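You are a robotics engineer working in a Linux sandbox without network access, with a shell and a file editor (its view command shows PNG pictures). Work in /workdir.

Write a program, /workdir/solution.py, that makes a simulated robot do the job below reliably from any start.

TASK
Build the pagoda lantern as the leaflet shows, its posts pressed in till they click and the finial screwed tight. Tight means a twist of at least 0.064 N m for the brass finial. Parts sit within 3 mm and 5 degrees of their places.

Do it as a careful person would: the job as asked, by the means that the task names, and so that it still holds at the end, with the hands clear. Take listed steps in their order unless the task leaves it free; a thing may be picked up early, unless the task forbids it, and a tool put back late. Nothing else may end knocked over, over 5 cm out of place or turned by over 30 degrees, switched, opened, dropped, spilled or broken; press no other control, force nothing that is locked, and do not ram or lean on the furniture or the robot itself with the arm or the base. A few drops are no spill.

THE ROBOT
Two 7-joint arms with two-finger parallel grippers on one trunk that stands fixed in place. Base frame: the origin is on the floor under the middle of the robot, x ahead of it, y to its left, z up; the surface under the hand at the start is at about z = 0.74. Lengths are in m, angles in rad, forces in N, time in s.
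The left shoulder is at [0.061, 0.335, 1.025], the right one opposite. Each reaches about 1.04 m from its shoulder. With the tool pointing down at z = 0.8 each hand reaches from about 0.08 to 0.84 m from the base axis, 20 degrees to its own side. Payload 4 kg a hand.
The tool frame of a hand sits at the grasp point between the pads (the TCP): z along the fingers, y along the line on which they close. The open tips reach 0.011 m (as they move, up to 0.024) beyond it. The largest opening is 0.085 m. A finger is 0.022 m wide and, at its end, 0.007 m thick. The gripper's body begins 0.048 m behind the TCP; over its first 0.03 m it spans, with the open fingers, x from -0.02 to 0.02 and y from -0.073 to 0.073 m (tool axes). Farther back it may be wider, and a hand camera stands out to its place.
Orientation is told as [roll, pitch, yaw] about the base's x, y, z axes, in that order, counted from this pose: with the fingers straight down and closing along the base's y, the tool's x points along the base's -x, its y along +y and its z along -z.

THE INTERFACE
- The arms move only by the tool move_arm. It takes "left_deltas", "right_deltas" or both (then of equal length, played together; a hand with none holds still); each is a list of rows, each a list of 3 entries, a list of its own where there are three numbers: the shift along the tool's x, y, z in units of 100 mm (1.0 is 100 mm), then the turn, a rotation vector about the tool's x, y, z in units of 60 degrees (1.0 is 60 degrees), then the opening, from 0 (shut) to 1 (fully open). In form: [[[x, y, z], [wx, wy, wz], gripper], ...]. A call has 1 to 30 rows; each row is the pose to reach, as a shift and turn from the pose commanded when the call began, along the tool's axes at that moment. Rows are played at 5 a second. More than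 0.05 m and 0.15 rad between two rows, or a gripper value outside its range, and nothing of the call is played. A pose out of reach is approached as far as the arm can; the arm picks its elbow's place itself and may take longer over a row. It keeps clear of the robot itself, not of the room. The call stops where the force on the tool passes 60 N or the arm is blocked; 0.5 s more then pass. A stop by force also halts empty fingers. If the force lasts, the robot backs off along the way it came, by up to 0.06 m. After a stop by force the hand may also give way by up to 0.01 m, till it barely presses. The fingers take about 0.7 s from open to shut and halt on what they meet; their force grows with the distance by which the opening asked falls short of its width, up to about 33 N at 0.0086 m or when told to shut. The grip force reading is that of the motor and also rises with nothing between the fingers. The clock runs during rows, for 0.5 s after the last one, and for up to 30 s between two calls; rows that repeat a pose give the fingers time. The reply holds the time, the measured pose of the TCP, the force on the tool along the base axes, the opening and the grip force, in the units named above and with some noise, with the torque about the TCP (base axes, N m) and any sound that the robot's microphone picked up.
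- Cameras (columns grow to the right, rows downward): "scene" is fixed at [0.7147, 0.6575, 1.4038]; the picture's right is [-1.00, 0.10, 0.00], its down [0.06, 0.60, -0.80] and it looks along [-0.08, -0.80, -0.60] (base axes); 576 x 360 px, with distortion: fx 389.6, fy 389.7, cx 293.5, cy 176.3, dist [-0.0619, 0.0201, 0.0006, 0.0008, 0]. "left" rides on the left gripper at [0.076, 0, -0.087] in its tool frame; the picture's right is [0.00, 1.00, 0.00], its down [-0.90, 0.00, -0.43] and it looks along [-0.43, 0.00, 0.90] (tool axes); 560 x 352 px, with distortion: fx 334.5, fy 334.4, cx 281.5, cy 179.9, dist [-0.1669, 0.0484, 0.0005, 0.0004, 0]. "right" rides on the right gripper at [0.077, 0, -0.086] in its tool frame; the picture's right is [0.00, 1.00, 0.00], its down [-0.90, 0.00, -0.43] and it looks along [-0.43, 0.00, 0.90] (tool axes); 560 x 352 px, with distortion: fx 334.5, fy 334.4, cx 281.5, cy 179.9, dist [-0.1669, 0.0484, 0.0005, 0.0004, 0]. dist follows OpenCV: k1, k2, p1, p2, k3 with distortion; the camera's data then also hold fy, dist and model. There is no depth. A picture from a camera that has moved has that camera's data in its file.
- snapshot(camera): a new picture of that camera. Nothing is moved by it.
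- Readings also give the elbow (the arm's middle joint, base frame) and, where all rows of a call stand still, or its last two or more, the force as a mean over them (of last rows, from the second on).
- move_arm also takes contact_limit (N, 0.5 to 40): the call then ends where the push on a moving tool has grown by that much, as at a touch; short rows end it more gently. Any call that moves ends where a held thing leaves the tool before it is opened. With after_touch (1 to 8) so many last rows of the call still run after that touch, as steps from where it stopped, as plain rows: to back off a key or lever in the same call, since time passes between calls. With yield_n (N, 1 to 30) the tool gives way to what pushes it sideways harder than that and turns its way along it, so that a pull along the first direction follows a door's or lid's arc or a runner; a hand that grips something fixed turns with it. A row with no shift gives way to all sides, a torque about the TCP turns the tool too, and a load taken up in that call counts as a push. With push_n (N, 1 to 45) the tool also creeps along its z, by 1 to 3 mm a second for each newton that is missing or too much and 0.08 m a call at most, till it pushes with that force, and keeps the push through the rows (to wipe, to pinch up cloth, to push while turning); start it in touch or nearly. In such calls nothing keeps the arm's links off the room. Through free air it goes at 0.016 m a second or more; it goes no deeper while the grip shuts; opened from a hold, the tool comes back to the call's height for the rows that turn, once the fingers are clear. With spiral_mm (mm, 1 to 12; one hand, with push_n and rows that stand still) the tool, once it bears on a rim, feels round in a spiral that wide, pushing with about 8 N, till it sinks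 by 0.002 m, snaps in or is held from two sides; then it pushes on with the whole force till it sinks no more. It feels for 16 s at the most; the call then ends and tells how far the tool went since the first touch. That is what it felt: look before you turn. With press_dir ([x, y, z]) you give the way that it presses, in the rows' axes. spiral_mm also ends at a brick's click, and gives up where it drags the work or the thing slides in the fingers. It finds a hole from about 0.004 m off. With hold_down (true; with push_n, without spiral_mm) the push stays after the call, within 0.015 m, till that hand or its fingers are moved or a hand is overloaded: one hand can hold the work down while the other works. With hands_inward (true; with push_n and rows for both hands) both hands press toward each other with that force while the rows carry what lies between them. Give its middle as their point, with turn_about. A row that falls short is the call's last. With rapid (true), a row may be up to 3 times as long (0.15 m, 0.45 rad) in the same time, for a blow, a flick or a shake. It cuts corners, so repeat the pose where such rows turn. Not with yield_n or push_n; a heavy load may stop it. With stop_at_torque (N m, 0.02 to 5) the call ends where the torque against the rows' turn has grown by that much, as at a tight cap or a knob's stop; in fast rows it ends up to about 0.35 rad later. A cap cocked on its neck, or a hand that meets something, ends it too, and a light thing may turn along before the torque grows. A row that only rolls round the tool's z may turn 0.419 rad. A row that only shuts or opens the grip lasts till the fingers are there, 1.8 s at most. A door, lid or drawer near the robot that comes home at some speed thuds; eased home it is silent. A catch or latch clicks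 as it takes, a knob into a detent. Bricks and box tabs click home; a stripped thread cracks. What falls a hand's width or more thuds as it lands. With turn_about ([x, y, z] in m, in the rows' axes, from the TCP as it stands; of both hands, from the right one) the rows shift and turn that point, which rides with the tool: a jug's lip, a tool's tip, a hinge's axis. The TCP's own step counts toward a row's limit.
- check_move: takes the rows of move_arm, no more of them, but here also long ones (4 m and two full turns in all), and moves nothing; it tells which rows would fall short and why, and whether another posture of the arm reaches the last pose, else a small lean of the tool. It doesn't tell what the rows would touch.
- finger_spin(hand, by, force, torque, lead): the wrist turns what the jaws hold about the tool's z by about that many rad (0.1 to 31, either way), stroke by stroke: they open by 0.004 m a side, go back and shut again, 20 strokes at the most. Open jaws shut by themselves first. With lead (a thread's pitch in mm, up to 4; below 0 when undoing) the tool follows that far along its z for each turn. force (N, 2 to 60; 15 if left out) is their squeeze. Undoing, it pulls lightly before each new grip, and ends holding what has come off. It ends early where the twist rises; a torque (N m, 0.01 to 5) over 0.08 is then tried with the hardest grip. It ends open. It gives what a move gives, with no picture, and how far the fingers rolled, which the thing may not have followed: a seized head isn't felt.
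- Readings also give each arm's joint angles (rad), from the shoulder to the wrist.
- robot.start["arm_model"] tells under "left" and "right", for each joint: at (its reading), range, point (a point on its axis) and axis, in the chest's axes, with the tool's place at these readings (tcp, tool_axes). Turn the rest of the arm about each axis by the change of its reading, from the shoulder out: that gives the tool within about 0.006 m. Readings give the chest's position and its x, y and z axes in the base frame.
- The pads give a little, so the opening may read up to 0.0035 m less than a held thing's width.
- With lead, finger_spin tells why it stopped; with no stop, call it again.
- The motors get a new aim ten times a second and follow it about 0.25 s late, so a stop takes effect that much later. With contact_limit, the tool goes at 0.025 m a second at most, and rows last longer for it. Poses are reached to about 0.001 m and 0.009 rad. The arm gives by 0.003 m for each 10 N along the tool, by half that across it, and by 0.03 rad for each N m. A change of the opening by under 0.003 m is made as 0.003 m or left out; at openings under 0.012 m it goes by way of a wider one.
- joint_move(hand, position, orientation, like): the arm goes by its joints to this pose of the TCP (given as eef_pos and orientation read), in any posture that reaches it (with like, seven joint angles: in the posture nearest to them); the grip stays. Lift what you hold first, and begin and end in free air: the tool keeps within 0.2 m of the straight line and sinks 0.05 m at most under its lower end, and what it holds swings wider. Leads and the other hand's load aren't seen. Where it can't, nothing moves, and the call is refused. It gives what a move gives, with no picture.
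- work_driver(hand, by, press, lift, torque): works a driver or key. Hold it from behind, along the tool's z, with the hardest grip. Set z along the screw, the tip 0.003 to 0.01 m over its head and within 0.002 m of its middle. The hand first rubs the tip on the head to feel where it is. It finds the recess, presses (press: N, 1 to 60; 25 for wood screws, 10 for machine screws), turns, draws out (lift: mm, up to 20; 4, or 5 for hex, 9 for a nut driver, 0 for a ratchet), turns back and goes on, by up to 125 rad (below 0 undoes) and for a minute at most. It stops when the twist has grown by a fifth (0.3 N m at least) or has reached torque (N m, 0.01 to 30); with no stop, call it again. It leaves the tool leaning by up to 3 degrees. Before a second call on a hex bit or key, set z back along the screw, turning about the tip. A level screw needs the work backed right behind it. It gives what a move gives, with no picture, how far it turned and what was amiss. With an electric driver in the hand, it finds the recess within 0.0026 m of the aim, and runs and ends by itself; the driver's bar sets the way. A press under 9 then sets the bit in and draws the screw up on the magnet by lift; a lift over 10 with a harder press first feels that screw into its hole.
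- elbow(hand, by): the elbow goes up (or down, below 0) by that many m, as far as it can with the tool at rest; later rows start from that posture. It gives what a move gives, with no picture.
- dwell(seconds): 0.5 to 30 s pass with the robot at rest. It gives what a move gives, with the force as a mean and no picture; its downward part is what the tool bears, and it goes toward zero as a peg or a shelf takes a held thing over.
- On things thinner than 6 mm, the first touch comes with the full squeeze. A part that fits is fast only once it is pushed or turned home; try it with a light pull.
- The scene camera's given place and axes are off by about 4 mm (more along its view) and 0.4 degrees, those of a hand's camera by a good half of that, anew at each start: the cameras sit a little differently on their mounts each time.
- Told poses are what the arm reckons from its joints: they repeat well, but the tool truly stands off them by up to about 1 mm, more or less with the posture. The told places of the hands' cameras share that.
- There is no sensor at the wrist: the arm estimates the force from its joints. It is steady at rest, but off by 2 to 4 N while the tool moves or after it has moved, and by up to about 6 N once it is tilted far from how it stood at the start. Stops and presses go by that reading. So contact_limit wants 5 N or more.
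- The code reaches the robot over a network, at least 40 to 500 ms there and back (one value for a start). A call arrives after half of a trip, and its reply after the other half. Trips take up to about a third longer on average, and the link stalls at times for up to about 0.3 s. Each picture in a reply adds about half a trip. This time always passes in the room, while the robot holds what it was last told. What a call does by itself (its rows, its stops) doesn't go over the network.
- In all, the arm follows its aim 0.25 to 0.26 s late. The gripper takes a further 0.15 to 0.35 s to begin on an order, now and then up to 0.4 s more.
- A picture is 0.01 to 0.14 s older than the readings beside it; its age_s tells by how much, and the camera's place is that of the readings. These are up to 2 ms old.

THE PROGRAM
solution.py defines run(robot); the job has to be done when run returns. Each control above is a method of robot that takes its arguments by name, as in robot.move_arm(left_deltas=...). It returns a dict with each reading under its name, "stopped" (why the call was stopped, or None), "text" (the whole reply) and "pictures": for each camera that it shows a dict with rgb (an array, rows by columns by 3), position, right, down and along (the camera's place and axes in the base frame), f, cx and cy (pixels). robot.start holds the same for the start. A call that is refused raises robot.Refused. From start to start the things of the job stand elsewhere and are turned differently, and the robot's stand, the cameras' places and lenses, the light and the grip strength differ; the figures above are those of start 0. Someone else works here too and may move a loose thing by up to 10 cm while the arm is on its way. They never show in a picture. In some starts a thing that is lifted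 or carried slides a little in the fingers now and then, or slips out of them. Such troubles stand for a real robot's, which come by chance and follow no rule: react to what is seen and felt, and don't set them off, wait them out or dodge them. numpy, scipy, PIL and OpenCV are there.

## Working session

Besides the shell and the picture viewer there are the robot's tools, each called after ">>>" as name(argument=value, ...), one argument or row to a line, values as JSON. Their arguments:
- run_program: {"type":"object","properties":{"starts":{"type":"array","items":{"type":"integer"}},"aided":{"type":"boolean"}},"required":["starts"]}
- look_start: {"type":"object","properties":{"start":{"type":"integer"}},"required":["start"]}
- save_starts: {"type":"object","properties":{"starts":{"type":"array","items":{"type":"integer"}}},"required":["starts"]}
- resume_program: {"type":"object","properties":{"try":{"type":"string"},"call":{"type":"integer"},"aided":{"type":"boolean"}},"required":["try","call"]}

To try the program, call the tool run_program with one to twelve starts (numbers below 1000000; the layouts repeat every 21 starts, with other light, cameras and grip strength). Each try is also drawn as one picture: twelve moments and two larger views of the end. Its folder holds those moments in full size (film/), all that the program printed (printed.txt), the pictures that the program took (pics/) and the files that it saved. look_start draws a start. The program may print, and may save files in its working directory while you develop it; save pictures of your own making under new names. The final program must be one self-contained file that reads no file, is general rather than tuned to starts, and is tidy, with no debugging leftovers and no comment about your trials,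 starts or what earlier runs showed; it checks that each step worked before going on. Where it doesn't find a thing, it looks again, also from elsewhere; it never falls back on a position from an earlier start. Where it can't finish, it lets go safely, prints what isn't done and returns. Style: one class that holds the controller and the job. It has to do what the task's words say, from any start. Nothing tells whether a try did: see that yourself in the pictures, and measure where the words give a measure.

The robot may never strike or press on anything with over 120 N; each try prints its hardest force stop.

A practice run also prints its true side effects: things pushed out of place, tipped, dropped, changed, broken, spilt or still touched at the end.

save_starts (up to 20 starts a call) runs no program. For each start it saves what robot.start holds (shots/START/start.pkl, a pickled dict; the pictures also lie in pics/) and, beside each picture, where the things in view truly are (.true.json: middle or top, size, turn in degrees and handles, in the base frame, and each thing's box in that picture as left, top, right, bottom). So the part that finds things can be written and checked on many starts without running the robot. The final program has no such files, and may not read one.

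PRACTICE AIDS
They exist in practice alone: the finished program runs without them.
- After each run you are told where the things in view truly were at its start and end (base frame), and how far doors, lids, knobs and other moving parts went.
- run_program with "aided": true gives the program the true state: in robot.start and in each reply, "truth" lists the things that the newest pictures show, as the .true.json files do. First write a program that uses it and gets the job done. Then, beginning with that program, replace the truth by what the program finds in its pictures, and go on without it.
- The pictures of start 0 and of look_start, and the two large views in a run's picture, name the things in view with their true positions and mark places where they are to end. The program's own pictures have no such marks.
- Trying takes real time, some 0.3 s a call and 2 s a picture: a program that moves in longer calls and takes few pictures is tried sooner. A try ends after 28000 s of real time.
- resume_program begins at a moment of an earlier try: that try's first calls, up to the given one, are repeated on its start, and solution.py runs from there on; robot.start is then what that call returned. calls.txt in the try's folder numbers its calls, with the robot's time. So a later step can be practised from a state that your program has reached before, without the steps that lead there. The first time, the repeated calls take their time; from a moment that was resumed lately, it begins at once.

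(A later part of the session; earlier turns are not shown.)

```bash
cd /workdir; cat src/c_plan.py src/d1_fit.py
```

```text
    # ---------------------------------------------------------------- planning

    def strain(self, hand, tools, least_bend=0.2):
        """How awkward each pose of the tool is for an arm; infinite where it is out of reach."""
        x, y, z, point = np.moveaxis(tools[..., :3, :], -1, 0)
        span = point - WRIST * z - self.shoulder[hand]
        reach, along = np.linalg.norm(span, axis=-1), unit(span)
        down = unit(along * along[..., 2:] - UP)
        cosine = np.clip((FOREARM ** 2 + reach ** 2 - UPPER_ARM ** 2) / (2 * FOREARM * reach), -1, 1)[..., None]
        forearm = cosine * along + np.sqrt(1 - cosine ** 2) * down
        bend = np.arccos(np.clip((forearm * z).sum(-1), -1, 1))
        roll = np.arctan2((forearm * y).sum(-1), (forearm * x).sum(-1))
        level = np.cross(along, down)
        twist = np.arctan2((z * level).sum(-1), (z * np.cross(level, forearm)).sum(-1))
        lean, side = np.arcsin(np.clip(x[..., 2], -1, 1)), np.arcsin(np.clip(y[..., 2], -1, 1))
        cost = ((np.maximum(reach - 0.68, 0) / 0.04) ** 2 + (roll / 2.2) ** 2 + (twist / 1.5) ** 2
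                + (np.maximum(0.8 - bend, 0) / 0.4) ** 2 + ((lean - 0.2) / 0.5) ** 2 + (side / 0.1) ** 2)
        possible = ((reach < REACH) & (reach > 0.32) & (bend > least_bend) & (bend < 1.92) & (abs(roll) < 2.6)
                    & (abs(twist) < 1.9) & (z[..., 2] < -0.45) & (lean > -0.66) & (abs(side) < 0.2))
        return np.where(possible, cost, np.inf)

    def heights(self, things):
        """The map of how high things stand on the table."""
        heights = self.clutter.copy()
        solids = [placed(thing.pose, box_points(box)) for thing in things for box in BOXES[thing.kind]]
        for corners in sorted(solids, key=lambda corners: corners[:, 2].max()):
            cells = np.round((corners[:, 1::-1] - MAP_CORNER[::-1]) / CELL * 16).astype(np.int32)
            cv2.fillConvexPoly(heights, cv2.convexHull(cells), float(corners[:, 2].max()), shift=4)
        return np.maximum(heights, self.clutter)

    @staticmethod
    def padded(heights, margin):
        size = 2 * int(margin / CELL) + 1
        return cv2.dilate(heights, np.ones((size, size), np.uint8)) + margin

    @staticmethod
    def headroom(tools, points, heights):
        """How far the tool could sink from each pose before one of the points meets the map."""
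        spots = placed(tools.astype(np.float32), points.astype(np.float32))
        cells = np.clip(np.round((spots[..., :2] - MAP_CORNER) / CELL).astype(int), 0, np.array(MAP_SIZE) - 1)
        return (spots[..., 2] - heights[cells[..., 0], cells[..., 1]]).min(-1)

    def crowding(self, tools, opening, things):
        """The cost of standing so near to the things; infinite where the hand would touch them."""
        fingers, body = hand_points(opening)
        heights = self.heights(things)
        cost = np.zeros(len(tools))
        for margin, price in ((0.0025, np.inf), (0.005, 2.0), (0.009, 1.0)):
            fine, wide = self.padded(heights, margin), self.padded(heights, margin + 0.004)
            fine[fine < TABLE + margin + 0.001] = TABLE + 0.002
            open_yet = np.flatnonzero(cost == 0)
            for part in np.array_split(open_yet, len(open_yet) // 2000 + 1):
                near = np.minimum(self.headroom(tools[part], fingers, fine), self.headroom(tools[part], body, wide))
                cost[part[near < 0]] = price
        return cost

    def arch(self, hand, start, end, points, heights):
        """Poses that lead from the start to above the end, no higher than the points need to clear the map."""
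        ground = np.concatenate([[start], self.line(hand, start, end, 0.008, 0.045)])
        needed = ground[:, 2, 3] - np.minimum(self.headroom(ground, points, heights), 0)
        ramps = 0.012 * abs(np.subtract.outer(*[np.arange(len(ground))] * 2))
        needed = (needed - ramps).max(1)
        needed = np.minimum(np.maximum.accumulate(needed), np.maximum.accumulate(needed[::-1])[::-1])
        top = raised(ground, needed - ground[:, 2, 3])
        final = raised(end, max(-self.headroom(end, points, heights), 0))
        return np.array([*self.line(hand, start, top[0], 0.02), *top[:-1:3], top[-1],
                         *self.line(hand, top[-1], final, 0.025)])

    def route(self, hand, start, end, things, held=None, opening=None):
        """Poses that lead over all things to above the end, by a detour where the arm needs one."""
        heights = self.padded(self.heights(things), 0.013)
        if held:
            boxes = [placed(np.linalg.inv(held.grip), box_points(box, 5)) for box in BOXES[held.thing.kind]]
            points, heights = np.vstack([*hand_points(GRIPS[held.thing.kind].gap), *boxes]), heights + SLIDE
        else:
            points = np.vstack(hand_points(self.opening[hand]) + hand_points(opening or self.opening[hand]))
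        direct = self.arch(hand, start, end, points, heights)
        if np.isfinite(self.strain(hand, direct)).all():
            return direct
        for share, lean in ((0.5, 0.4), (0.0, 0.4), (1.0, 0.4)):
            between = start + share * (end - start)
            stop = tool(*between[:2, 3], max(start[2, 3], end[2, 3]), self.bearing(hand, between), lean)
            first = self.arch(hand, start, stop, points, heights)
            detour = np.concatenate([first, self.arch(hand, first[-1], end, points, heights)])
            if np.isfinite(self.strain(hand, detour)).all():
                return detour
        return direct

    @staticmethod
    def grips(kind, stance):
        """Poses of the tool that would hold a thing that stands or lies like this, in the thing's frame."""
        rule = GRIPS[kind]
        ways, leans = np.meshgrid(np.arange(rule.ways) * 2 * np.pi / rule.ways, np.arange(-31, 32) / 10)
        tip = fingertip(rule.width)
        tools = stance @ tool(z=rule.height, yaw=ways.ravel(), lean=leans.ravel()) @ pose(z=rule.depth - tip)
        tools = tools[(tools[:, 2, 2] < -np.cos(rule.lean)) & (abs(tools[:, 2, 1]) < 0.2) & (tools[:, 2, 0] > -0.6)]
        corners = box_points((PAD, rule.gap / 2 + 0.007, tip, tip))
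        lowest = placed(tools, corners)[..., 2].min(-1)
        foot = stance[2, 3] if upright(stance) else TABLE
        return np.linalg.inv(stance) @ raised(tools, np.maximum(foot + rule.floor - lowest, 0))

    def handling(self, kind, poses, grips, things):
        """The cost of holding a thing among other things, for each hand, pose of the thing and grip."""
        tools = poses[:, None] @ grips
        cost = np.array([self.strain(hand, tools) + self.strain(hand, raised(tools, 0.06)) for hand in HANDS]) / 2
        usable = np.isfinite(cost).any(0)
        cost[:, usable] += self.crowding(tools[usable], GRIPS[kind].gap, things)
        return cost

    def onward(self, kind, poses, goals, later, things):
        """The least cost of moving a thing from each of these poses to a goal, with the goal's later cost."""
        if not len(poses) or not len(goals):
            return np.full(len(poses), np.inf)
        grips = self.grips(kind, poses[0])
        putting = (self.handling(kind, goals, grips, things) + later[:, None]).min(1)
        usable = np.isfinite(putting).any(0)
        cost = self.handling(kind, poses, grips[usable], things) + putting[:, None, usable]
        return cost.min((0, 2), initial=np.inf)

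    def plan(self, choices, goals, things, later=None):
        """The easiest way to take one of the choices to one of the goals, or None."""
        options = []
        for thing in choices:
            others = [other for other in things if other is not thing]
            grips = self.grips(thing.kind, thing.pose)
            taking = self.handling(thing.kind, thing.pose[None], grips, others)
            usable = np.isfinite(taking).any((0, 1))
            grips = grips[usable]
            cost = taking[..., usable] + self.handling(thing.kind, goals, grips, others)
            if later is not None:
                cost += later[:, None]
            for index in np.argsort(cost, axis=None)[:min(60, np.isfinite(cost).sum())]:
                hand, goal, grip = np.unravel_index(index, cost.shape)
                options.append(Record(cost=cost[hand, goal, grip], hand=HANDS[hand], thing=thing, others=others,
                                      goal=goal, grip=grips[grip]))
        for plan in sorted(options, key=lambda option: option.cost):
            take, put = plan.thing.pose @ plan.grip, goals[plan.goal] @ plan.grip
            if np.isfinite(self.strain(plan.hand, self.route(plan.hand, take, put, plan.others, plan))).all():
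                return plan
        return None

    def easiest(self, tools, things=None):
        """The hand, and the pose among these, that suit best for work with shut fingers."""
        crowded = 0.0 if things is None else self.crowding(tools, 0.0, things)
        costs = np.array([self.strain(hand, raised(tools, 0.02)) + crowded for hand in HANDS])
        if not np.isfinite(costs).any():
            raise Setback("a place is out of reach")
        hand, index = np.unravel_index(costs.argmin(), costs.shape)
        return HANDS[hand], tools[index]

    @staticmethod
    def loose(kind, things):
        return [thing for thing in things if thing.kind == kind and not (thing.holder and thing.holder.kind == "plinth")]

    def free_seats(self, kind, things):
        """The seats of a kind that are still empty, in the plinth's frame."""
        plinth = things[0]
        taken = [thing.pose for thing in things if thing.kind == kind and thing.holder is plinth]
        return [seat for seat in seats(kind) if all(distance(plinth.pose @ seat[0], other) > 0.02 for other in taken)]

    def next_plan(self, kind, things):
        """The way to fill the hardest free seat of a kind that can be filled at one go, or None."""
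        choices = [thing for thing in self.loose(kind, things) if upright(thing.pose) or kind == "post"]
        plans = []
        for seat in self.free_seats(kind, things):
            plan = self.plan(choices, things[0].pose @ seat, things)
            if plan:
                plans.append(Record(**vars(plan), seat=seat[plan.goal]))
        return max(plans, key=lambda plan: plan.cost, default=None)

    def rehearse(self, place):
        """Plans the lantern with its plinth at a place: the hardest step's cost, and all things after it."""
        things, hardest = deepcopy(self.things), 0.0
        things[0].pose = place
        for kind in ("post", "votive", "pane", "roof"):
            for thing in self.loose(kind, things):
                plan = Record(thing=thing, seat=seats(kind)[0][0], cost=0.0)
                if kind in ("post", "pane"):
                    plan = self.next_plan(kind, things)
                if plan is None:
                    return np.inf, things
                plan.thing.pose, plan.thing.holder, hardest = place @ plan.seat, things[0], max(hardest, plan.cost)
        return hardest, things

    def plinth_places(self):
        """Clear places near the plinth, those first from which its sides are easiest to reach."""
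        plinth = self.plinth
        shifts = [(0.0, 0.0)] + [(r * np.cos(a), r * np.sin(a)) for r in (0.015, 0.03, 0.044, 0.07, 0.1)
                                 for a in np.arange(12) * np.pi / 6]
        moves = np.array([(*shift, turn) for shift in shifts for turn in (0, -0.15, 0.15, -0.3, 0.3, -0.45, 0.45)])
        places = pose(moves[:, 0], moves[:, 1]) @ plinth.pose @ pose(yaw=moves[:, 2])
        size = np.hypot(moves[:, 0], moves[:, 1])
        cost = 15 * size + 10 * (size > 0.045) + abs(moves[:, 2])
        grips = tool(z=GRIPS["pane"].height + 0.13, lean=np.arange(7) / 10)
        cost += np.max([np.min([self.strain(hand, places[:, None, None] @ seat[:, None] @ grips).min((1, 2))
                                for hand in HANDS], 0) for seat in seats("pane")], 0)
        others = self.heights([thing for thing in self.things if thing is not plinth])
        outline = box_points(BOXES["plinth"][0], 15)
        for margin, price in ((0.02, 0.5), (0.006, np.inf)):
            cost[self.headroom(places, outline, self.padded(others, margin)) < -margin - 0.002] += price
        return places[np.argsort(cost)[:np.isfinite(cost).sum()]]

    def spots(self, things, count=14):
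        """Points of the bare table with much room round them, and not far from the robot."""
        free = self.bare & (self.heights(things) <= TABLE)
        room = cv2.distanceTransform(free.astype(np.uint8), cv2.DIST_L2, 5) * CELL
        points = MAP_CORNER + CELL * np.dstack(np.indices(MAP_SIZE))
        far = np.min([np.linalg.norm(points - self.shoulder[hand][:2], axis=-1) for hand in HANDS], 0)
        score = np.where(room > 0.035, np.minimum(room, 0.08) - 0.5 * np.maximum(far - 0.68, 0), -np.inf)
        spots = []
        while len(spots) < count and np.isfinite(score).any():
            spots.append(points[np.unravel_index(score.argmax(), MAP_SIZE)])
            score[np.linalg.norm(points - spots[-1], axis=-1) < 0.03] = -np.inf
        if not spots:
            raise Setback("there is no room on the table")
        return np.array(spots)

    def stopovers(self, thing, goals, others):
        """Poses on the table by way of which a thing can get to the goals among others, and the cost from each."""
        around = others + [other for other in self.things if other is not thing]
        x, y = self.spots(around).T[:, :, None]
        floor = self.padded(self.heights(around), 0.008)

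        def spread(stance):
            poses = (pose(x, y, 0.0, np.arange(16) * np.pi / 8) @ stance).reshape(-1, 4, 4)
            return poses, self.headroom(poses, box_points(BOXES[thing.kind][0], 9), floor) > -0.018

        def usable(poses, clear, cost):
            keep = clear & np.isfinite(cost)
            return poses[keep], cost[keep] + STOPOVER

        poses, cost = goals, np.zeros(len(goals))
        if thing.kind not in ("post", "pane"):
            standing, clear = spread(pose(z=TABLE))
            alike = 16 if GRIPS[thing.kind].ways > 4 else 1
            onward = np.repeat(self.onward(thing.kind, standing[::alike], poses, cost, others), alike)
            poses, cost = usable(standing, clear, onward)
        if not upright(thing.pose):
            lying, clear = spread(stances(thing.kind)[-1])
            lying, further = usable(lying, clear, self.onward(thing.kind, lying, poses, cost, others))
            poses, cost = np.concatenate([poses, lying]), np.concatenate([cost, further])
        return poses[cost > 0], cost[cost > 0]

    # ---------------------------------------------------------------- fitting shapes to pictures

    def look(self, hand):
        """Takes a picture with a hand's camera."""
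        picture = self.robot.snapshot(camera=hand)["pictures"][hand]
        lens = np.array([[picture["f"], 0, picture["cx"]], [0, picture["fy"], picture["cy"]], [0, 0, 1]])
        view = Record(hand=hand, rgb=picture["rgb"].astype(np.float32), told=told_camera(picture), lens=lens,
                      distortion=np.array(picture["dist"], float), opening=self.reading[hand + "_opening"])
        view.tool = view.told @ self.rig[hand]
        if self.held:
            self.held.thing.pose = view.tool @ np.linalg.inv(self.held.grip)
        return view

    def camera(self, view):
        return view.told @ self.mount[view.hand]

    def sample(self, view, pixels):
        """The picture's colours at pixels, balanced so that the table is grey."""
        columns, rows = np.moveaxis(pixels.astype(np.float32), -1, 0)
        return cv2.remap(view.rgb, columns, rows, cv2.INTER_LINEAR, borderMode=cv2.BORDER_REPLICATE) * self.balance[view.hand]

    def scene(self, view, things):
        """The bodies in a picture: the given things, then all others, then the hand."""
        others = [other for other in self.things if not any(other is thing for thing in things)]
        return [(thing.pose, SHAPES[thing.kind]) for thing in things + others] + [(view.tool, hand_shape(view.opening))]

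    def outline(self, view, things):
        """Points on the things' visible outlines, with their pixels, normals and the colours on both sides."""
        camera, points, tangents, inner = self.camera(view), [], [], []
        for thing in things:
            for piece in SHAPES[thing.kind]:
                corners = placed(thing.pose, piece.points)
                local = (corners - camera[:3, 3]) @ camera[:3, :3]
                if piece.sharp and local[:, 2].min() > 0.02:
                    flat = (local[:, :2] / local[:, 2:] * view.lens[0, 0]).astype(np.float32)
                    ring = cv2.convexHull(flat, returnPoints=False).ravel()
                    ring = np.append(ring, ring[0])
                    lengths = np.append(0, np.cumsum(np.linalg.norm(np.diff(flat[ring], axis=0), axis=1)))
                    side, share = np.divmod(np.interp(np.arange(1, lengths[-1], 3), lengths, range(len(ring))), 1)
                    start, end = corners[ring[side.astype(int)]], corners[ring[side.astype(int) + 1]]
                    points += list(start + share[:, None] * (end - start))
                    tangents += list(unit(end - start))
                    inner += [piece.colour] * len(side)
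        points, tangents, inner = np.reshape(points, (-1, 3)), np.reshape(tangents, (-1, 3)), np.array(inner, "U5")
        pixels = project(view, camera, points)
        normals = unit(project(view, camera, points + 1e-4 * tangents) - pixels) @ [[0, -1], [1, 0]]
        shown = np.flatnonzero(((pixels > 3) & (pixels < np.array(view.rgb.shape[1::-1]) - 4)).all(1))
        outer = inner.copy()
        if len(shown):
            probes = pixels[shown] + np.array([-1.6, 0.3, 2.0])[:, None, None] * normals[shown]
            hits = cast(camera[:3, 3], rays_through(view, camera, probes), self.scene(view, things))
            owner, colour, depth = (hit.reshape(3, -1) for hit in hits)
            outer[shown] = colour[2]
            far = np.linalg.norm(points[shown] - camera[:3, 3], axis=1)
            shown = shown[(owner[0] < len(things)) & (colour[0] == inner[shown]) & (depth[0] > far - 0.03)
                          & (colour[1:] != inner[shown]).all(0) & (colour != "hand").all(0)]
        return Record(points=points[shown], pixels=pixels[shown], normals=normals[shown],
                      inner=inner[shown], outer=outer[shown])

    def edges(self, view, things, reach):
        """Looks across the things' outlines, as far as the reach, for the edges that the picture has."""
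        marks = self.outline(view, things)
        marks.found = np.zeros(len(marks.points), bool)
        if not len(marks.points):
            return marks
        far = np.linalg.norm(marks.points.mean(0) - view.told[:3, 3])
        span = max(reach * view.lens[0, 0] / far, 2.0)
        steps = np.arange(-span - 1.5, span + 1.51, 0.25)
        lines = marks.pixels[:, None] + steps[:, None] * marks.normals[:, None]
        along = marks.normals[:, None, ::-1] * (1, -1)
        colours = sum(self.sample(view, lines + shift * along) for shift in (-1, 0, 1)) / 3
        change = np.zeros(colours[:, 12:, 0].shape)
        for names, sign in ((marks.inner, 1), (marks.outer, -1)):
            for name in set(names):
                like = likeness(colours[names == name], name or "table")
                change[names == name] += np.maximum(sign * (like[:, :-12] - like[:, 12:]), 0)
        slope = 4 * np.linalg.norm(gaussian_filter1d(colours, 2.4, axis=1, order=1), axis=-1)[:, 6:-6]
        peak = (slope[:, 1:-1] >= slope[:, :-2]) & (slope[:, 1:-1] > slope[:, 2:])
        strength = peak * (slope * np.minimum(change, 1))[:, 1:-1]
        best = (strength / (1 + (steps[7:-7] / span) ** 2)).argmax(1)
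        before, at, after = (np.take_along_axis(slope, best[:, None] + step, 1)[:, 0] for step in range(3))
        offsets = steps[best + 7] + 0.125 * (before - after) / np.minimum(before - 2 * at + after, -1e-6)
        marks.pixels = marks.pixels + offsets[:, None] * marks.normals
        marks.found = strength[np.arange(len(best)), best] > 4
        return marks

    def fit(self, thing, views, slack, reach=0.008, mount_slack=0.0):
        """Moves a thing and what it holds till their outlines lie on the pictures' edges; tells the share that does.

        The slack says how freely it shifts along, and turns about, the base's axes; the mount's slack says
        the same of the camera of the first view.
        """
        things = self.group(thing)
        hand, scales = views[0].hand, np.concatenate([slack, mount_slack * np.ones(6)])
        for share in (1, 0.6, 0.3, 0.1, 0.05):
            marks = [self.edges(view, things, share * reach) for view in views]
            pivot = pose(*placed(thing.pose, box_points(BOXES[thing.kind][0])).mean(0))

            def errors(change):
                motion, mount = pivot @ nudge(change[:6]) @ np.linalg.inv(pivot), nudge(change[6:])
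                return np.concatenate([((project(view, self.camera(view) @ mount, placed(motion, mark.points))
                                         - mark.pixels) * mark.normals).sum(1)[mark.found]
                                       for view, mark in zip(views, marks)])

            start, step = errors(np.zeros(12)), np.zeros(12)
            slopes = np.column_stack([(errors(0.01 * change) - start) / 0.01 for change in np.diag(scales)])
            for width in np.geomspace(max(2 * np.abs(start).mean() if len(start) else 0, 0.5), 0.4 + share, 8):
                weighted = slopes.T / (1 + ((start + slopes @ step) / width) ** 2)
                step = np.linalg.solve(weighted @ slopes + np.eye(12), -weighted @ start)
            left = errors(step * scales)
            self.put(thing, pivot @ nudge((step * scales)[:6]) @ np.linalg.inv(pivot) @ thing.pose)
            self.mount[hand] = self.mount[hand] @ nudge((step * scales)[6:])
        return (abs(left) < 1).sum() / max(sum(len(mark.found) for mark in marks), 20)
```

```bash
cd /workdir; cat src/d2_find.py src/e_job.py
```

```text
    # ---------------------------------------------------------------- finding the things

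    def group(self, thing):
        return [thing] + [other for other in self.things if other.holder is thing]

    def put(self, thing, where):
        motion = where @ np.linalg.inv(thing.pose)
        for member in self.group(thing):
            member.pose = motion @ member.pose

    def evidence(self, views, colour, height):
        """For each picture, how far every other cell of the map looks like a material, and which it shows."""
        likes, shown = [], []
        for view in views:
            camera = self.camera(view)
            pixels = project(view, camera, MAP_POINTS + height * UP)
            fingers = project(view, camera, placed(view.tool, np.array([[PAD, 0, fingertip(view.opening)]])))
            likes.append(likeness(self.sample(view, pixels), colour))
            shown.append(((pixels > 0) & (pixels < (view.rgb.shape[1] - 1, fingers[0, 1] - 2))).all(-1))
        return np.array(likes) * shown, np.array(shown)

    def matches(self, thing, stance, views):
        """The places at which the pictures have the colours of a thing in that stance, with their scores."""
        half = int(np.linalg.norm(placed(stance, box_points(BOXES[thing.kind][0]))[:, :2], axis=1).max() / 2 / CELL) + 4
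        x, y = np.mgrid[-half:half + 1, -half:half + 1] * 2 * CELL
        bodies = [(stance @ np.linalg.inv(thing.pose) @ member.pose, SHAPES[member.kind])
                  for member in self.group(thing) if member.kind != "pane"]
        rays = unit(np.stack([x, y, 0 * x + TABLE - 20], -1)).reshape(-1, 3)
        owner, colour, depth = (hits.reshape(x.shape) for hits in cast(20 * UP, rays, bodies))
        height = 20 - np.minimum(depth, 20)
        patches = [(colour == name) & (height // 0.012 == level) for name in COLOURS
                   for level in np.unique(height[colour == name] // 0.012)]
        total = sum(np.sqrt(patch.sum()) for patch in patches)
        rim = binary_dilation(owner >= 0, iterations=3) & ~binary_dilation(owner >= 0)
        layers = [(colour[patch][0], height[patch].mean(), patch / np.sqrt(patch.sum()) / total)
                  for patch in sorted(patches, key=np.sum)]
        layers += [(*layers[-1][:2], -0.5 * rim / rim.sum()), ("table", TABLE, 0.4 * rim / rim.sum())]
        yaws = np.arange(64) * np.pi / 32
        scores = np.zeros((len(yaws), *MAP_POINTS.shape[:2]), np.float32)
        for name, level, weights in layers:
            likes, shown = self.evidence(views, name, level)
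            mean = (likes.sum(0) / (shown.sum(0) + 0.3)).astype(np.float32)
            for score, yaw in zip(scores, yaws):
                turn = cv2.getRotationMatrix2D((half, half), np.degrees(yaw), 1)
                score += cv2.filter2D(mean, -1, cv2.warpAffine(weights, turn, x.shape))
        peaks = (scores > 0.45) & (scores == maximum_filter(scores, (25, 9, 9), mode="wrap"))
        return [(scores[way, row, column], pose(*MAP_POINTS[row, column, :2], 0.0, yaws[way]) @ stance)
                for way, row, column in np.argwhere(peaks)]

    def locate(self, thing, views, slack=ON_TABLE, reach=0.008, least=0.5):
        """Refines a thing's pose, and tells whether the pictures show it there; if not, its pose stays."""
        before = thing.pose
        if self.fit(thing, views, slack, reach) > least:
            return True
        self.put(thing, before)
        return False

    def find(self, thing, views):
        """Searches the whole table for a thing, and tells whether it was found."""
        matches = [match for stance in stances(thing.kind) for match in self.matches(thing, stance, views)]
        tried = []
        for _, where in sorted(matches, key=lambda match: -match[0]):
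            if len(tried) < 30 and not any(upright(where) and upright(other) and distance(where, other) < 0.012
                                           for other in tried):
                tried.append(where)
                self.put(thing, where)
                if self.locate(thing, views, reach=min(max(BOXES[thing.kind][0]) / 4, 0.024), least=0.6):
                    return True
        self.put(thing, pose(z=TABLE))
        return False

    def confirm(self, thing, view):
        """Makes sure from a close view that a thing is where it was, and refines its pose."""
        if not self.locate(thing.holder or thing, [view]):
            raise Setback(f"the {(thing.holder or thing).kind} is no longer where it was")
        if thing.holder and not self.locate(thing, [view], IN_PLACE, 0.003, 0.4):
            thing.holder = None
            raise Setback(f"the {thing.kind} is not in its place")

    def view_of(self, hand, thing, yaw=0.0, lean=0.44):
        """Looks at a thing from nearby, with the hand turned and leaning as nearly like this as it can."""
        yaws, leans = (a.ravel() for a in np.meshgrid(np.arange(-13, 14) / 10, np.arange(-4, 18) / 20))
        targets = tool(*thing.pose[:3, 3], self.bearing(hand, thing.pose) + yaws, leans) @ pose(0.002, 0.0, -0.175)
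        cost = 0.1 * self.strain(hand, raised(targets, 0.02), 0.55) + (yaws - yaw) ** 2 + 4 * (leans - lean) ** 2
        if not np.isfinite(cost).any():
            raise Setback(f"the {thing.kind} is out of reach")
        self.travel(hand, targets[cost.argmin()], FULL_OPENING)
        return self.look(hand)

    def overview(self, attempt):
        """Pictures of the whole table from above, taken from other places at each attempt."""
        shift = 0.03 * min(attempt, 1) * np.array([np.cos(2.4 * attempt), np.sin(2.4 * attempt)])
        views = []
        for hand in sorted(HANDS, key=lambda hand: -distance(self.aim[hand], self.rest_pose(hand))):
            for spot in ((0.5, 0.1), (0.66, 0.1), (0.66, 0.32), (0.5, 0.32)):
                x, y = spot + shift
                self.travel(hand, tool(x, y * np.sign(self.shoulder[hand][1]), 1.08, 0.0, 0.5), FULL_OPENING)
                views.append(self.look(hand))
        return views

    def calibrate(self, views):
        """Finds each camera's colour cast from the table, and how it truly sits from views round the plinth."""
        for hand in HANDS:
            colours = np.concatenate([view.rgb[:200:4, ::4].reshape(-1, 3) for view in views if view.hand == hand])
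            greys = colours[(colours.max(1) < 1.35 * colours.min(1)) & (colours.min(1) > 80)]
            self.balance[hand], self.mount[hand] = 160 / np.median(greys, 0), np.eye(4)
        matches = self.matches(self.plinth, pose(z=TABLE), views)
        if not matches:
            raise Setback("the plinth is not to be seen")
        self.plinth.pose = max(matches, key=lambda match: match[0])[1]
        for hand in (views[-1].hand, views[0].hand):
            own = [view for view in views if view.hand == hand]
            own += [self.view_of(hand, self.plinth, *way) for way in ((-1.3, 0.25), (0, 0.7), (0, -0.1), (1.3, 0.25))]
            if self.fit(self.plinth, own, ON_TABLE, 0.012, ON_MOUNT) < 0.6:
                raise Setback("the plinth is no longer where it was")

    def map_table(self, views):
        """Maps where the table is bare, and gives a height to all else on it that doesn't belong to the job."""
        self.clutter = np.full(MAP_SIZE, TABLE, np.float32)
        known = self.padded(self.heights(self.things), 0.012)[::2, ::2] > TABLE + 0.013
        grey = self.evidence(views, "table", TABLE)[0].max(0) > 0.5
        patches = label(binary_opening(grey | known, iterations=3))[0]
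        table = patches == np.bincount(patches.ravel())[1:].argmax() + 1
        foreign = binary_opening(np.maximum.accumulate(table & ~known) & ~table, iterations=3)
        heights = foreign * np.minimum(0.05 + 1.2 * CELL * distance_transform_edt(foreign), 0.15)
        self.clutter += np.kron(heights, np.ones((2, 2)))
        self.bare = np.kron(table & grey, np.ones((2, 2))) > 0

    def survey(self, attempt):
        """Looks the table over, and finds every thing that isn't where it was."""
        views = self.overview(attempt)
        if self.bare is None:
            self.calibrate(views)
        lost = [thing for thing in self.things if thing.holder is None and not self.locate(thing, views)]
        for thing in lost:
            self.put(thing, pose(z=TABLE))
        missing = [thing.kind for thing in lost if not self.find(thing, views)]
        self.map_table(views)
        if missing:
            raise Setback(f"the {missing[0]} is not to be seen")

    # ---------------------------------------------------------------- handling the parts

    def take(self, plan):
        """Looks at a thing from just above and grips it there; tells whether the plan still suited it."""
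        hand, thing, rule = plan.hand, plan.thing, GRIPS[plan.thing.kind]
        expected = thing.pose @ plan.grip
        self.travel(hand, raised(expected, 0.045), rule.gap)
        self.confirm(thing, self.look(hand))
        target = thing.pose @ plan.grip
        if distance(target, expected) > 0.008 or abs(target[:3, :3] - expected[:3, :3]).max() > 0.15:
            return False
        self.move(hand, raised(target, self.aim[hand][2, 3] - target[2, 3]))
        if self.feel(hand, target, 7.0, 0.005) and self.aim[hand][2, 3] > target[2, 3] + 0.002:
            raise Setback(f"something is in the way of the {thing.kind}")
        error = np.linalg.inv(target) @ self.measured(hand)
        if abs(self.jaws(hand, 0.0) - rule.width) > min(0.005, 0.65 * rule.width):
            self.jaws(hand, rule.gap)
            raise Setback(f"the fingers missed the {thing.kind}")
        self.held = Record(hand=hand, thing=thing, origin=thing.pose,
                           grip=plan.grip @ pose(error[0, 3], 0.0, error[2, 3], lean=error[2, 0]))
        thing.holder = None
        self.gauge(self.look(hand), IN_PLACE, 0.003)
        return True

    def gauge(self, view, slack, reach):
        """Measures in a picture how the held thing sits in the hand."""
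        self.locate(self.held.thing, [view], slack, reach)
        self.held.grip = np.linalg.inv(self.held.thing.pose) @ view.tool

    def let_go(self, where):
        """Opens the jaws round a thing that has come to rest at a pose, and lifts the hand off it."""
        hand, thing, self.held = self.held.hand, self.held.thing, None
        thing.pose = where
        self.jaws(hand, GRIPS[thing.kind].gap)
        self.move(hand, raised(self.aim[hand], 0.045), 0.015)

    def line_up(self, goal):
        """Holds the thing's foot steady at a pose in free air."""
        hand, grip = self.held.hand, self.held.grip
        self.move(hand, goal @ grip)
        for _ in range(3):
            error = goal[:3, 3] - (self.measured(hand) @ np.linalg.inv(grip))[:3, 3]
            if np.hypot(*error[:2]) < 0.0004:
                break
            self.play(hand, [pose(*(0.8 * error)) @ self.aim[hand]] * 2)

    def descend(self, goal):
        """Lowers the held thing straight down till it bears, and tells how far that is above a goal."""
        hand = self.held.hand
        self.feel(hand, raised(self.aim[hand], -self.shortfall(goal) - 0.006))
        return self.shortfall(goal)

    def shortfall(self, goal):
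        return self.measured(self.held.hand)[2, 3] - (goal @ self.held.grip)[2, 3]

    def lower(self, goal, entry=0.0, short=np.inf, push=6):
        """Lowers the held thing into a goal, feeling round at its mouth if need be; tells how far it stays above."""
        self.line_up(raised(goal, entry + SLIDE + 0.004))
        if self.descend(goal) > short:
            self.push(self.held.hand, push, 3, spiral_mm=5)
            if 0.015 < self.shortfall(goal) < entry - 0.01:
                self.descend(goal)
        return self.shortfall(goal)

    def set_down(self, goal):
        """Carries the held thing to a pose on the table or in its block, and leaves it there."""
        self.travel(self.held.hand, goal @ self.held.grip)
        if self.held.thing.kind in ("post", "pane") and upright(goal):
            self.lower(goal, 0.02, 0.009)
        else:
            self.lower(goal)
        self.let_go(goal)

    def put_aside(self, thing, stopovers, later):
        """Puts a thing down at the stopover that costs least in all; tells whether there is a way."""
        plan = self.plan([thing], stopovers, self.things, later)
        if plan and self.take(plan):
            self.set_down(stopovers[plan.goal])
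        return plan is not None

    def fetch(self, kind):
        """Takes a part in a grip that suits a free seat, by way of the table if need be, and tells that seat."""
        for _ in range(8):
            plan = self.next_plan(kind, self.things)
            if plan is None or (plan.cost > STOPOVER + 1 and kind == "votive"):
                thing = self.loose(kind, self.things)[0]
                goals = self.plinth.pose @ np.concatenate(self.free_seats(kind, self.things))
                others = [other for other in self.things if other is not thing]
                if self.put_aside(thing, *self.stopovers(thing, goals, others)):
                    continue
            if plan is None:
                break
            if kind == "roof":
                self.confirm(self.plinth, self.view_of(plan.hand, self.plinth))
            if self.take(plan):
                return plan.seat
        raise Setback(f"the hands can't bring the {kind} to its place")

    def aim_at(self, seat):
        """Carries the held part above a seat, looks at both, and tells where that seat truly is."""
        hand, kind = self.held.hand, self.held.thing.kind
        self.travel(hand, self.plinth.pose @ seat @ self.held.grip)
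        view = self.look(hand)
        if kind in ("votive", "roof", "finial"):
            self.gauge(view, SLIDING, 0.008)
        if kind == "finial":
            roof = next(thing for thing in self.things if thing.kind == "roof")
            self.confirm(roof, view)
            return pose(*(roof.pose[:2, 3] - self.plinth.pose[:2, 3])) @ self.plinth.pose @ seat
        if kind != "roof":
            self.confirm(self.plinth, view)
        return self.plinth.pose @ seat

    def sound_post(self, goal):
        """Touches the plinth beside a socket with the held post, to learn how far it has slid in the fingers."""
        beside = pose(*0.25 * (self.plinth.pose[:2, 3] - goal[:2, 3]), PARTS["post"].entry) @ goal
        self.move(self.held.hand, raised(self.aim[self.held.hand], 0.025), 0.01)
        self.held.grip = pose(z=self.lower(beside)) @ self.held.grip

    def insert(self, kind):
        """Fetches a part and puts it into a seat; it is let go only once it is felt to be in."""
        seat, rule = self.fetch(kind), PARTS[kind]
        part = self.held.thing
        for _ in range(4):
            goal = self.aim_at(seat)
            self.clicked = False
            part.short = self.lower(goal, rule.entry, rule.short, rule.push)
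            if -0.004 < part.short < rule.short or self.clicked:
                part.holder, part.home = self.plinth, kind == "post" and self.clicked
                self.let_go(goal)
                return
            if kind == "post":
                self.sound_post(self.plinth.pose @ seat)
        raise Setback(f"the {kind} doesn't go into its place")

    def press(self, part, forces):
        """Presses on a part's top with shut fingers, harder until it clicks; tells how far it stood too high."""
        top = placed(part.pose, np.array([[0, 0, BOXES[part.kind][0][3]]]))[0]
        yaws = np.arange(-6, 7) / 4
        if part.kind == "pane":
            yaws = yaw_of(part.pose) + np.array([-0.7, 0.0, 0.7, np.pi - 0.7, np.pi, np.pi + 0.7])
        yaw, lean = (a.ravel() for a in np.meshgrid(yaws, [0.0, 0.15, 0.25, 0.35, 0.45]))
        tip = pose(np.where(lean > 0, PAD - 0.001, 0.0), 0.0, -fingertip(0.0))
        hand, target = self.easiest(tool(*top, yaw, lean) @ tip, [other for other in self.things if other is not part])
        self.travel(hand, raised(target, 0.02 if part.kind == "post" else 0.05), 0.0)
        self.clicked = False
        self.feel(hand, raised(target, -0.008), 6.0, 0.003)
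        height = self.measured(hand)[2, 3] - target[2, 3]
        for force in forces:
            if height > -0.004 and not self.clicked:
                self.push(hand, force, 6)
        self.move(hand, raised(target, max(height, 0) + 0.02), 0.01)
        if height < -0.004:
            part.holder = None
            raise Setback(f"the {part.kind} is not in its place")
        return height

    # ---------------------------------------------------------------- the steps of the job

    def bring_plinth_into_reach(self):
        """Slides the empty plinth a little by its ring if one of its sides is out of reach."""
        for bearable in (4.5, 6.0, 6.0):
            if self.rehearse(self.plinth.pose)[0] < bearable:
                return
            for place in self.plinth_places()[:25]:
                plan = self.plan([self.plinth], place[None], self.things)
                if plan and self.rehearse(place)[0] < 4:
                    break
            else:
                return
            if self.take(plan):
                self.move(plan.hand, raised(self.aim[plan.hand], 0.002))
                self.move(plan.hand, raised(place @ self.held.grip, 0.002), 0.005)
                self.feel(plan.hand, raised(place @ self.held.grip, -0.001))
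                self.let_go(place)
                self.confirm(self.plinth, self.look(plan.hand))

    def clear_finial(self):
        """Lays the finial aside beforehand if the finished lantern would be in the way of the hand."""
        finial = self.loose("finial", self.things)[0]
        later = [thing for thing in self.rehearse(self.plinth.pose)[1] if thing.kind != "finial"]
        for _ in range(3):
            stopovers, cost = self.stopovers(finial, self.plinth.pose @ seats("finial")[0], later)
            waiting = self.plan([finial], stopovers, later, cost)
            now = self.plan([finial], stopovers, self.things, cost)
            if now is None or (waiting and waiting.cost < now.cost + 1):
                return
            self.put_aside(finial, stopovers, cost)

    def active_hand(self):
        return max(HANDS, key=lambda hand: distance(self.aim[hand], self.rest_pose(hand)))

    def finish_post(self, post):
        self.press(post, (15, 25, 35, 45))
        if not self.clicked:
            raise Setback("a post doesn't click")

    def finish_pane(self, pane):
        self.finish_resting(pane)
        if pane.short > 0.002 and not any(self.press(pane, (8,)) < 0.002 for _ in range(3)):
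            raise Setback("a pane doesn't go down its grooves")

    def finish_finial(self, finial):
        """Runs the finial down in strokes about its own axis, for which the tool may lean, and tightens it."""
        rule, stroke = GRIPS["finial"], 1.05
        hand = min(HANDS, key=lambda hand: np.linalg.norm(finial.pose[:3, 3] - self.shoulder[hand]))
        middle, turned = self.bearing(hand, finial.pose), 0.0

        def grip(yaw, lean):
            sunk = min(turned * THREAD_PITCH / (2 * np.pi), THREAD_LENGTH)
            point = finial.pose[:3, 3] + (rule.height - sunk) * UP
            return tool(*point, middle + yaw, lean) @ pose(z=PAD - fingertip(rule.width))

        def least_lean(yaws, rise):
            for lean in np.arange(13) / 20:
                if np.isfinite(self.strain(hand, raised(grip(yaws, lean), rise))).all():
                    return lean
            raise Setback("the finial is out of reach")

        def turn(yaw, lean, **options):
            now = tool_numbers(self.aim[hand], middle)[3:5] - (middle, 0)
            count = int(np.hypot(yaw - now[0], lean - now[1]) / 0.13) + 1
            return self.play(hand, grip(*np.linspace(now, (yaw, lean), count + 1)[1:].T), **options)

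        lean = max(least_lean(np.array([-stroke, stroke]), 0.01), least_lean(0.0, 0.05))
        self.travel(hand, raised(grip(0.0, lean), 0.045), rule.gap)
        self.confirm(finial, self.look(hand))
        self.move(hand, raised(grip(0.0, lean), 0.04))
        self.feel(hand, grip(0.0, lean), 7.0)
        for _ in range(40):
            turn(stroke, lean)
            self.trim(hand, 0.5)
            if self.jaws(hand, 0.021) < 0.0235:
                finial.holder = None
                raise Setback("the finial is off its stud")
            stopped = turn(-stroke, lean, stop_at_torque=0.15)
            turned += stroke - (tool_numbers(self.aim[hand], middle)[3] - middle)
            self.jaws(hand, rule.gap)
            if turned > 2 * np.pi * (THREAD_LENGTH / THREAD_PITCH - (0.5 if stopped else -0.1)):
                turn(0.0, least_lean(0.0, 0.0))
                if self.tighten(hand) and self.tighten(hand):
                    turn(0.0, lean)
                    finial.pose = raised(finial.pose, -THREAD_LENGTH)
                    return
        raise Setback("the finial doesn't come tight")

    def tighten(self, hand):
        """Twists the finial on, and tells whether it stood firm against more than the twist wanted."""
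        stopped = self.call("finger_spin", hand=hand, by=0.7, lead=THREAD_PITCH * 1e3, torque=TIGHT)
        self.aim[hand] = self.measured(hand)
        return stopped and "torque asked for" in self.reading["stopped"]

    def finish_resting(self, part):
        self.confirm(part, self.look(self.active_hand()))

    def assemble(self):
        """Goes on with the leaflet's steps from wherever the lantern has got to."""
        if len(self.group(self.plinth)) == 1:
            self.bring_plinth_into_reach()
        if self.loose("roof", self.things):
            self.clear_finial()
        finishes = {"post": self.finish_post, "pane": self.finish_pane, "finial": self.finish_finial}
        for kind in PARTS:
            while not all(thing.home for thing in self.things if thing.kind == kind):
                part = next((part for part in self.group(self.plinth) if part.kind == kind and not part.home), None)
                if part is None:
                    self.insert(kind)
                else:
                    finishes.get(kind, self.finish_resting)(part)
                    part.home = True

    def free_hands(self):
        """Puts back what is held."""
        if self.held:
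            self.set_down(self.held.origin)

    def build(self):
        for attempt in range(PATIENCE):
            try:
                if self.bare is None:
                    for hand in HANDS:
                        self.swing(hand, self.rest_pose(hand))
                self.free_hands()
                self.survey(attempt)
                self.assemble()
                break
            except (Setback, self.robot.Refused) as trouble:
                print("Setback:", trouble)
        for step in (self.free_hands, lambda: self.rest("left"), lambda: self.rest("right")):
            try:
                step()
            except (Setback, self.robot.Refused) as trouble:
                print("Setback:", trouble)
        undone = [thing.kind for thing in self.things if thing.kind in PARTS and not thing.home]
        print("Not done: " + ", ".join(undone) if undone else "Done: the lantern is built.")


def run(robot):
    LanternBuilder(robot).build()
```

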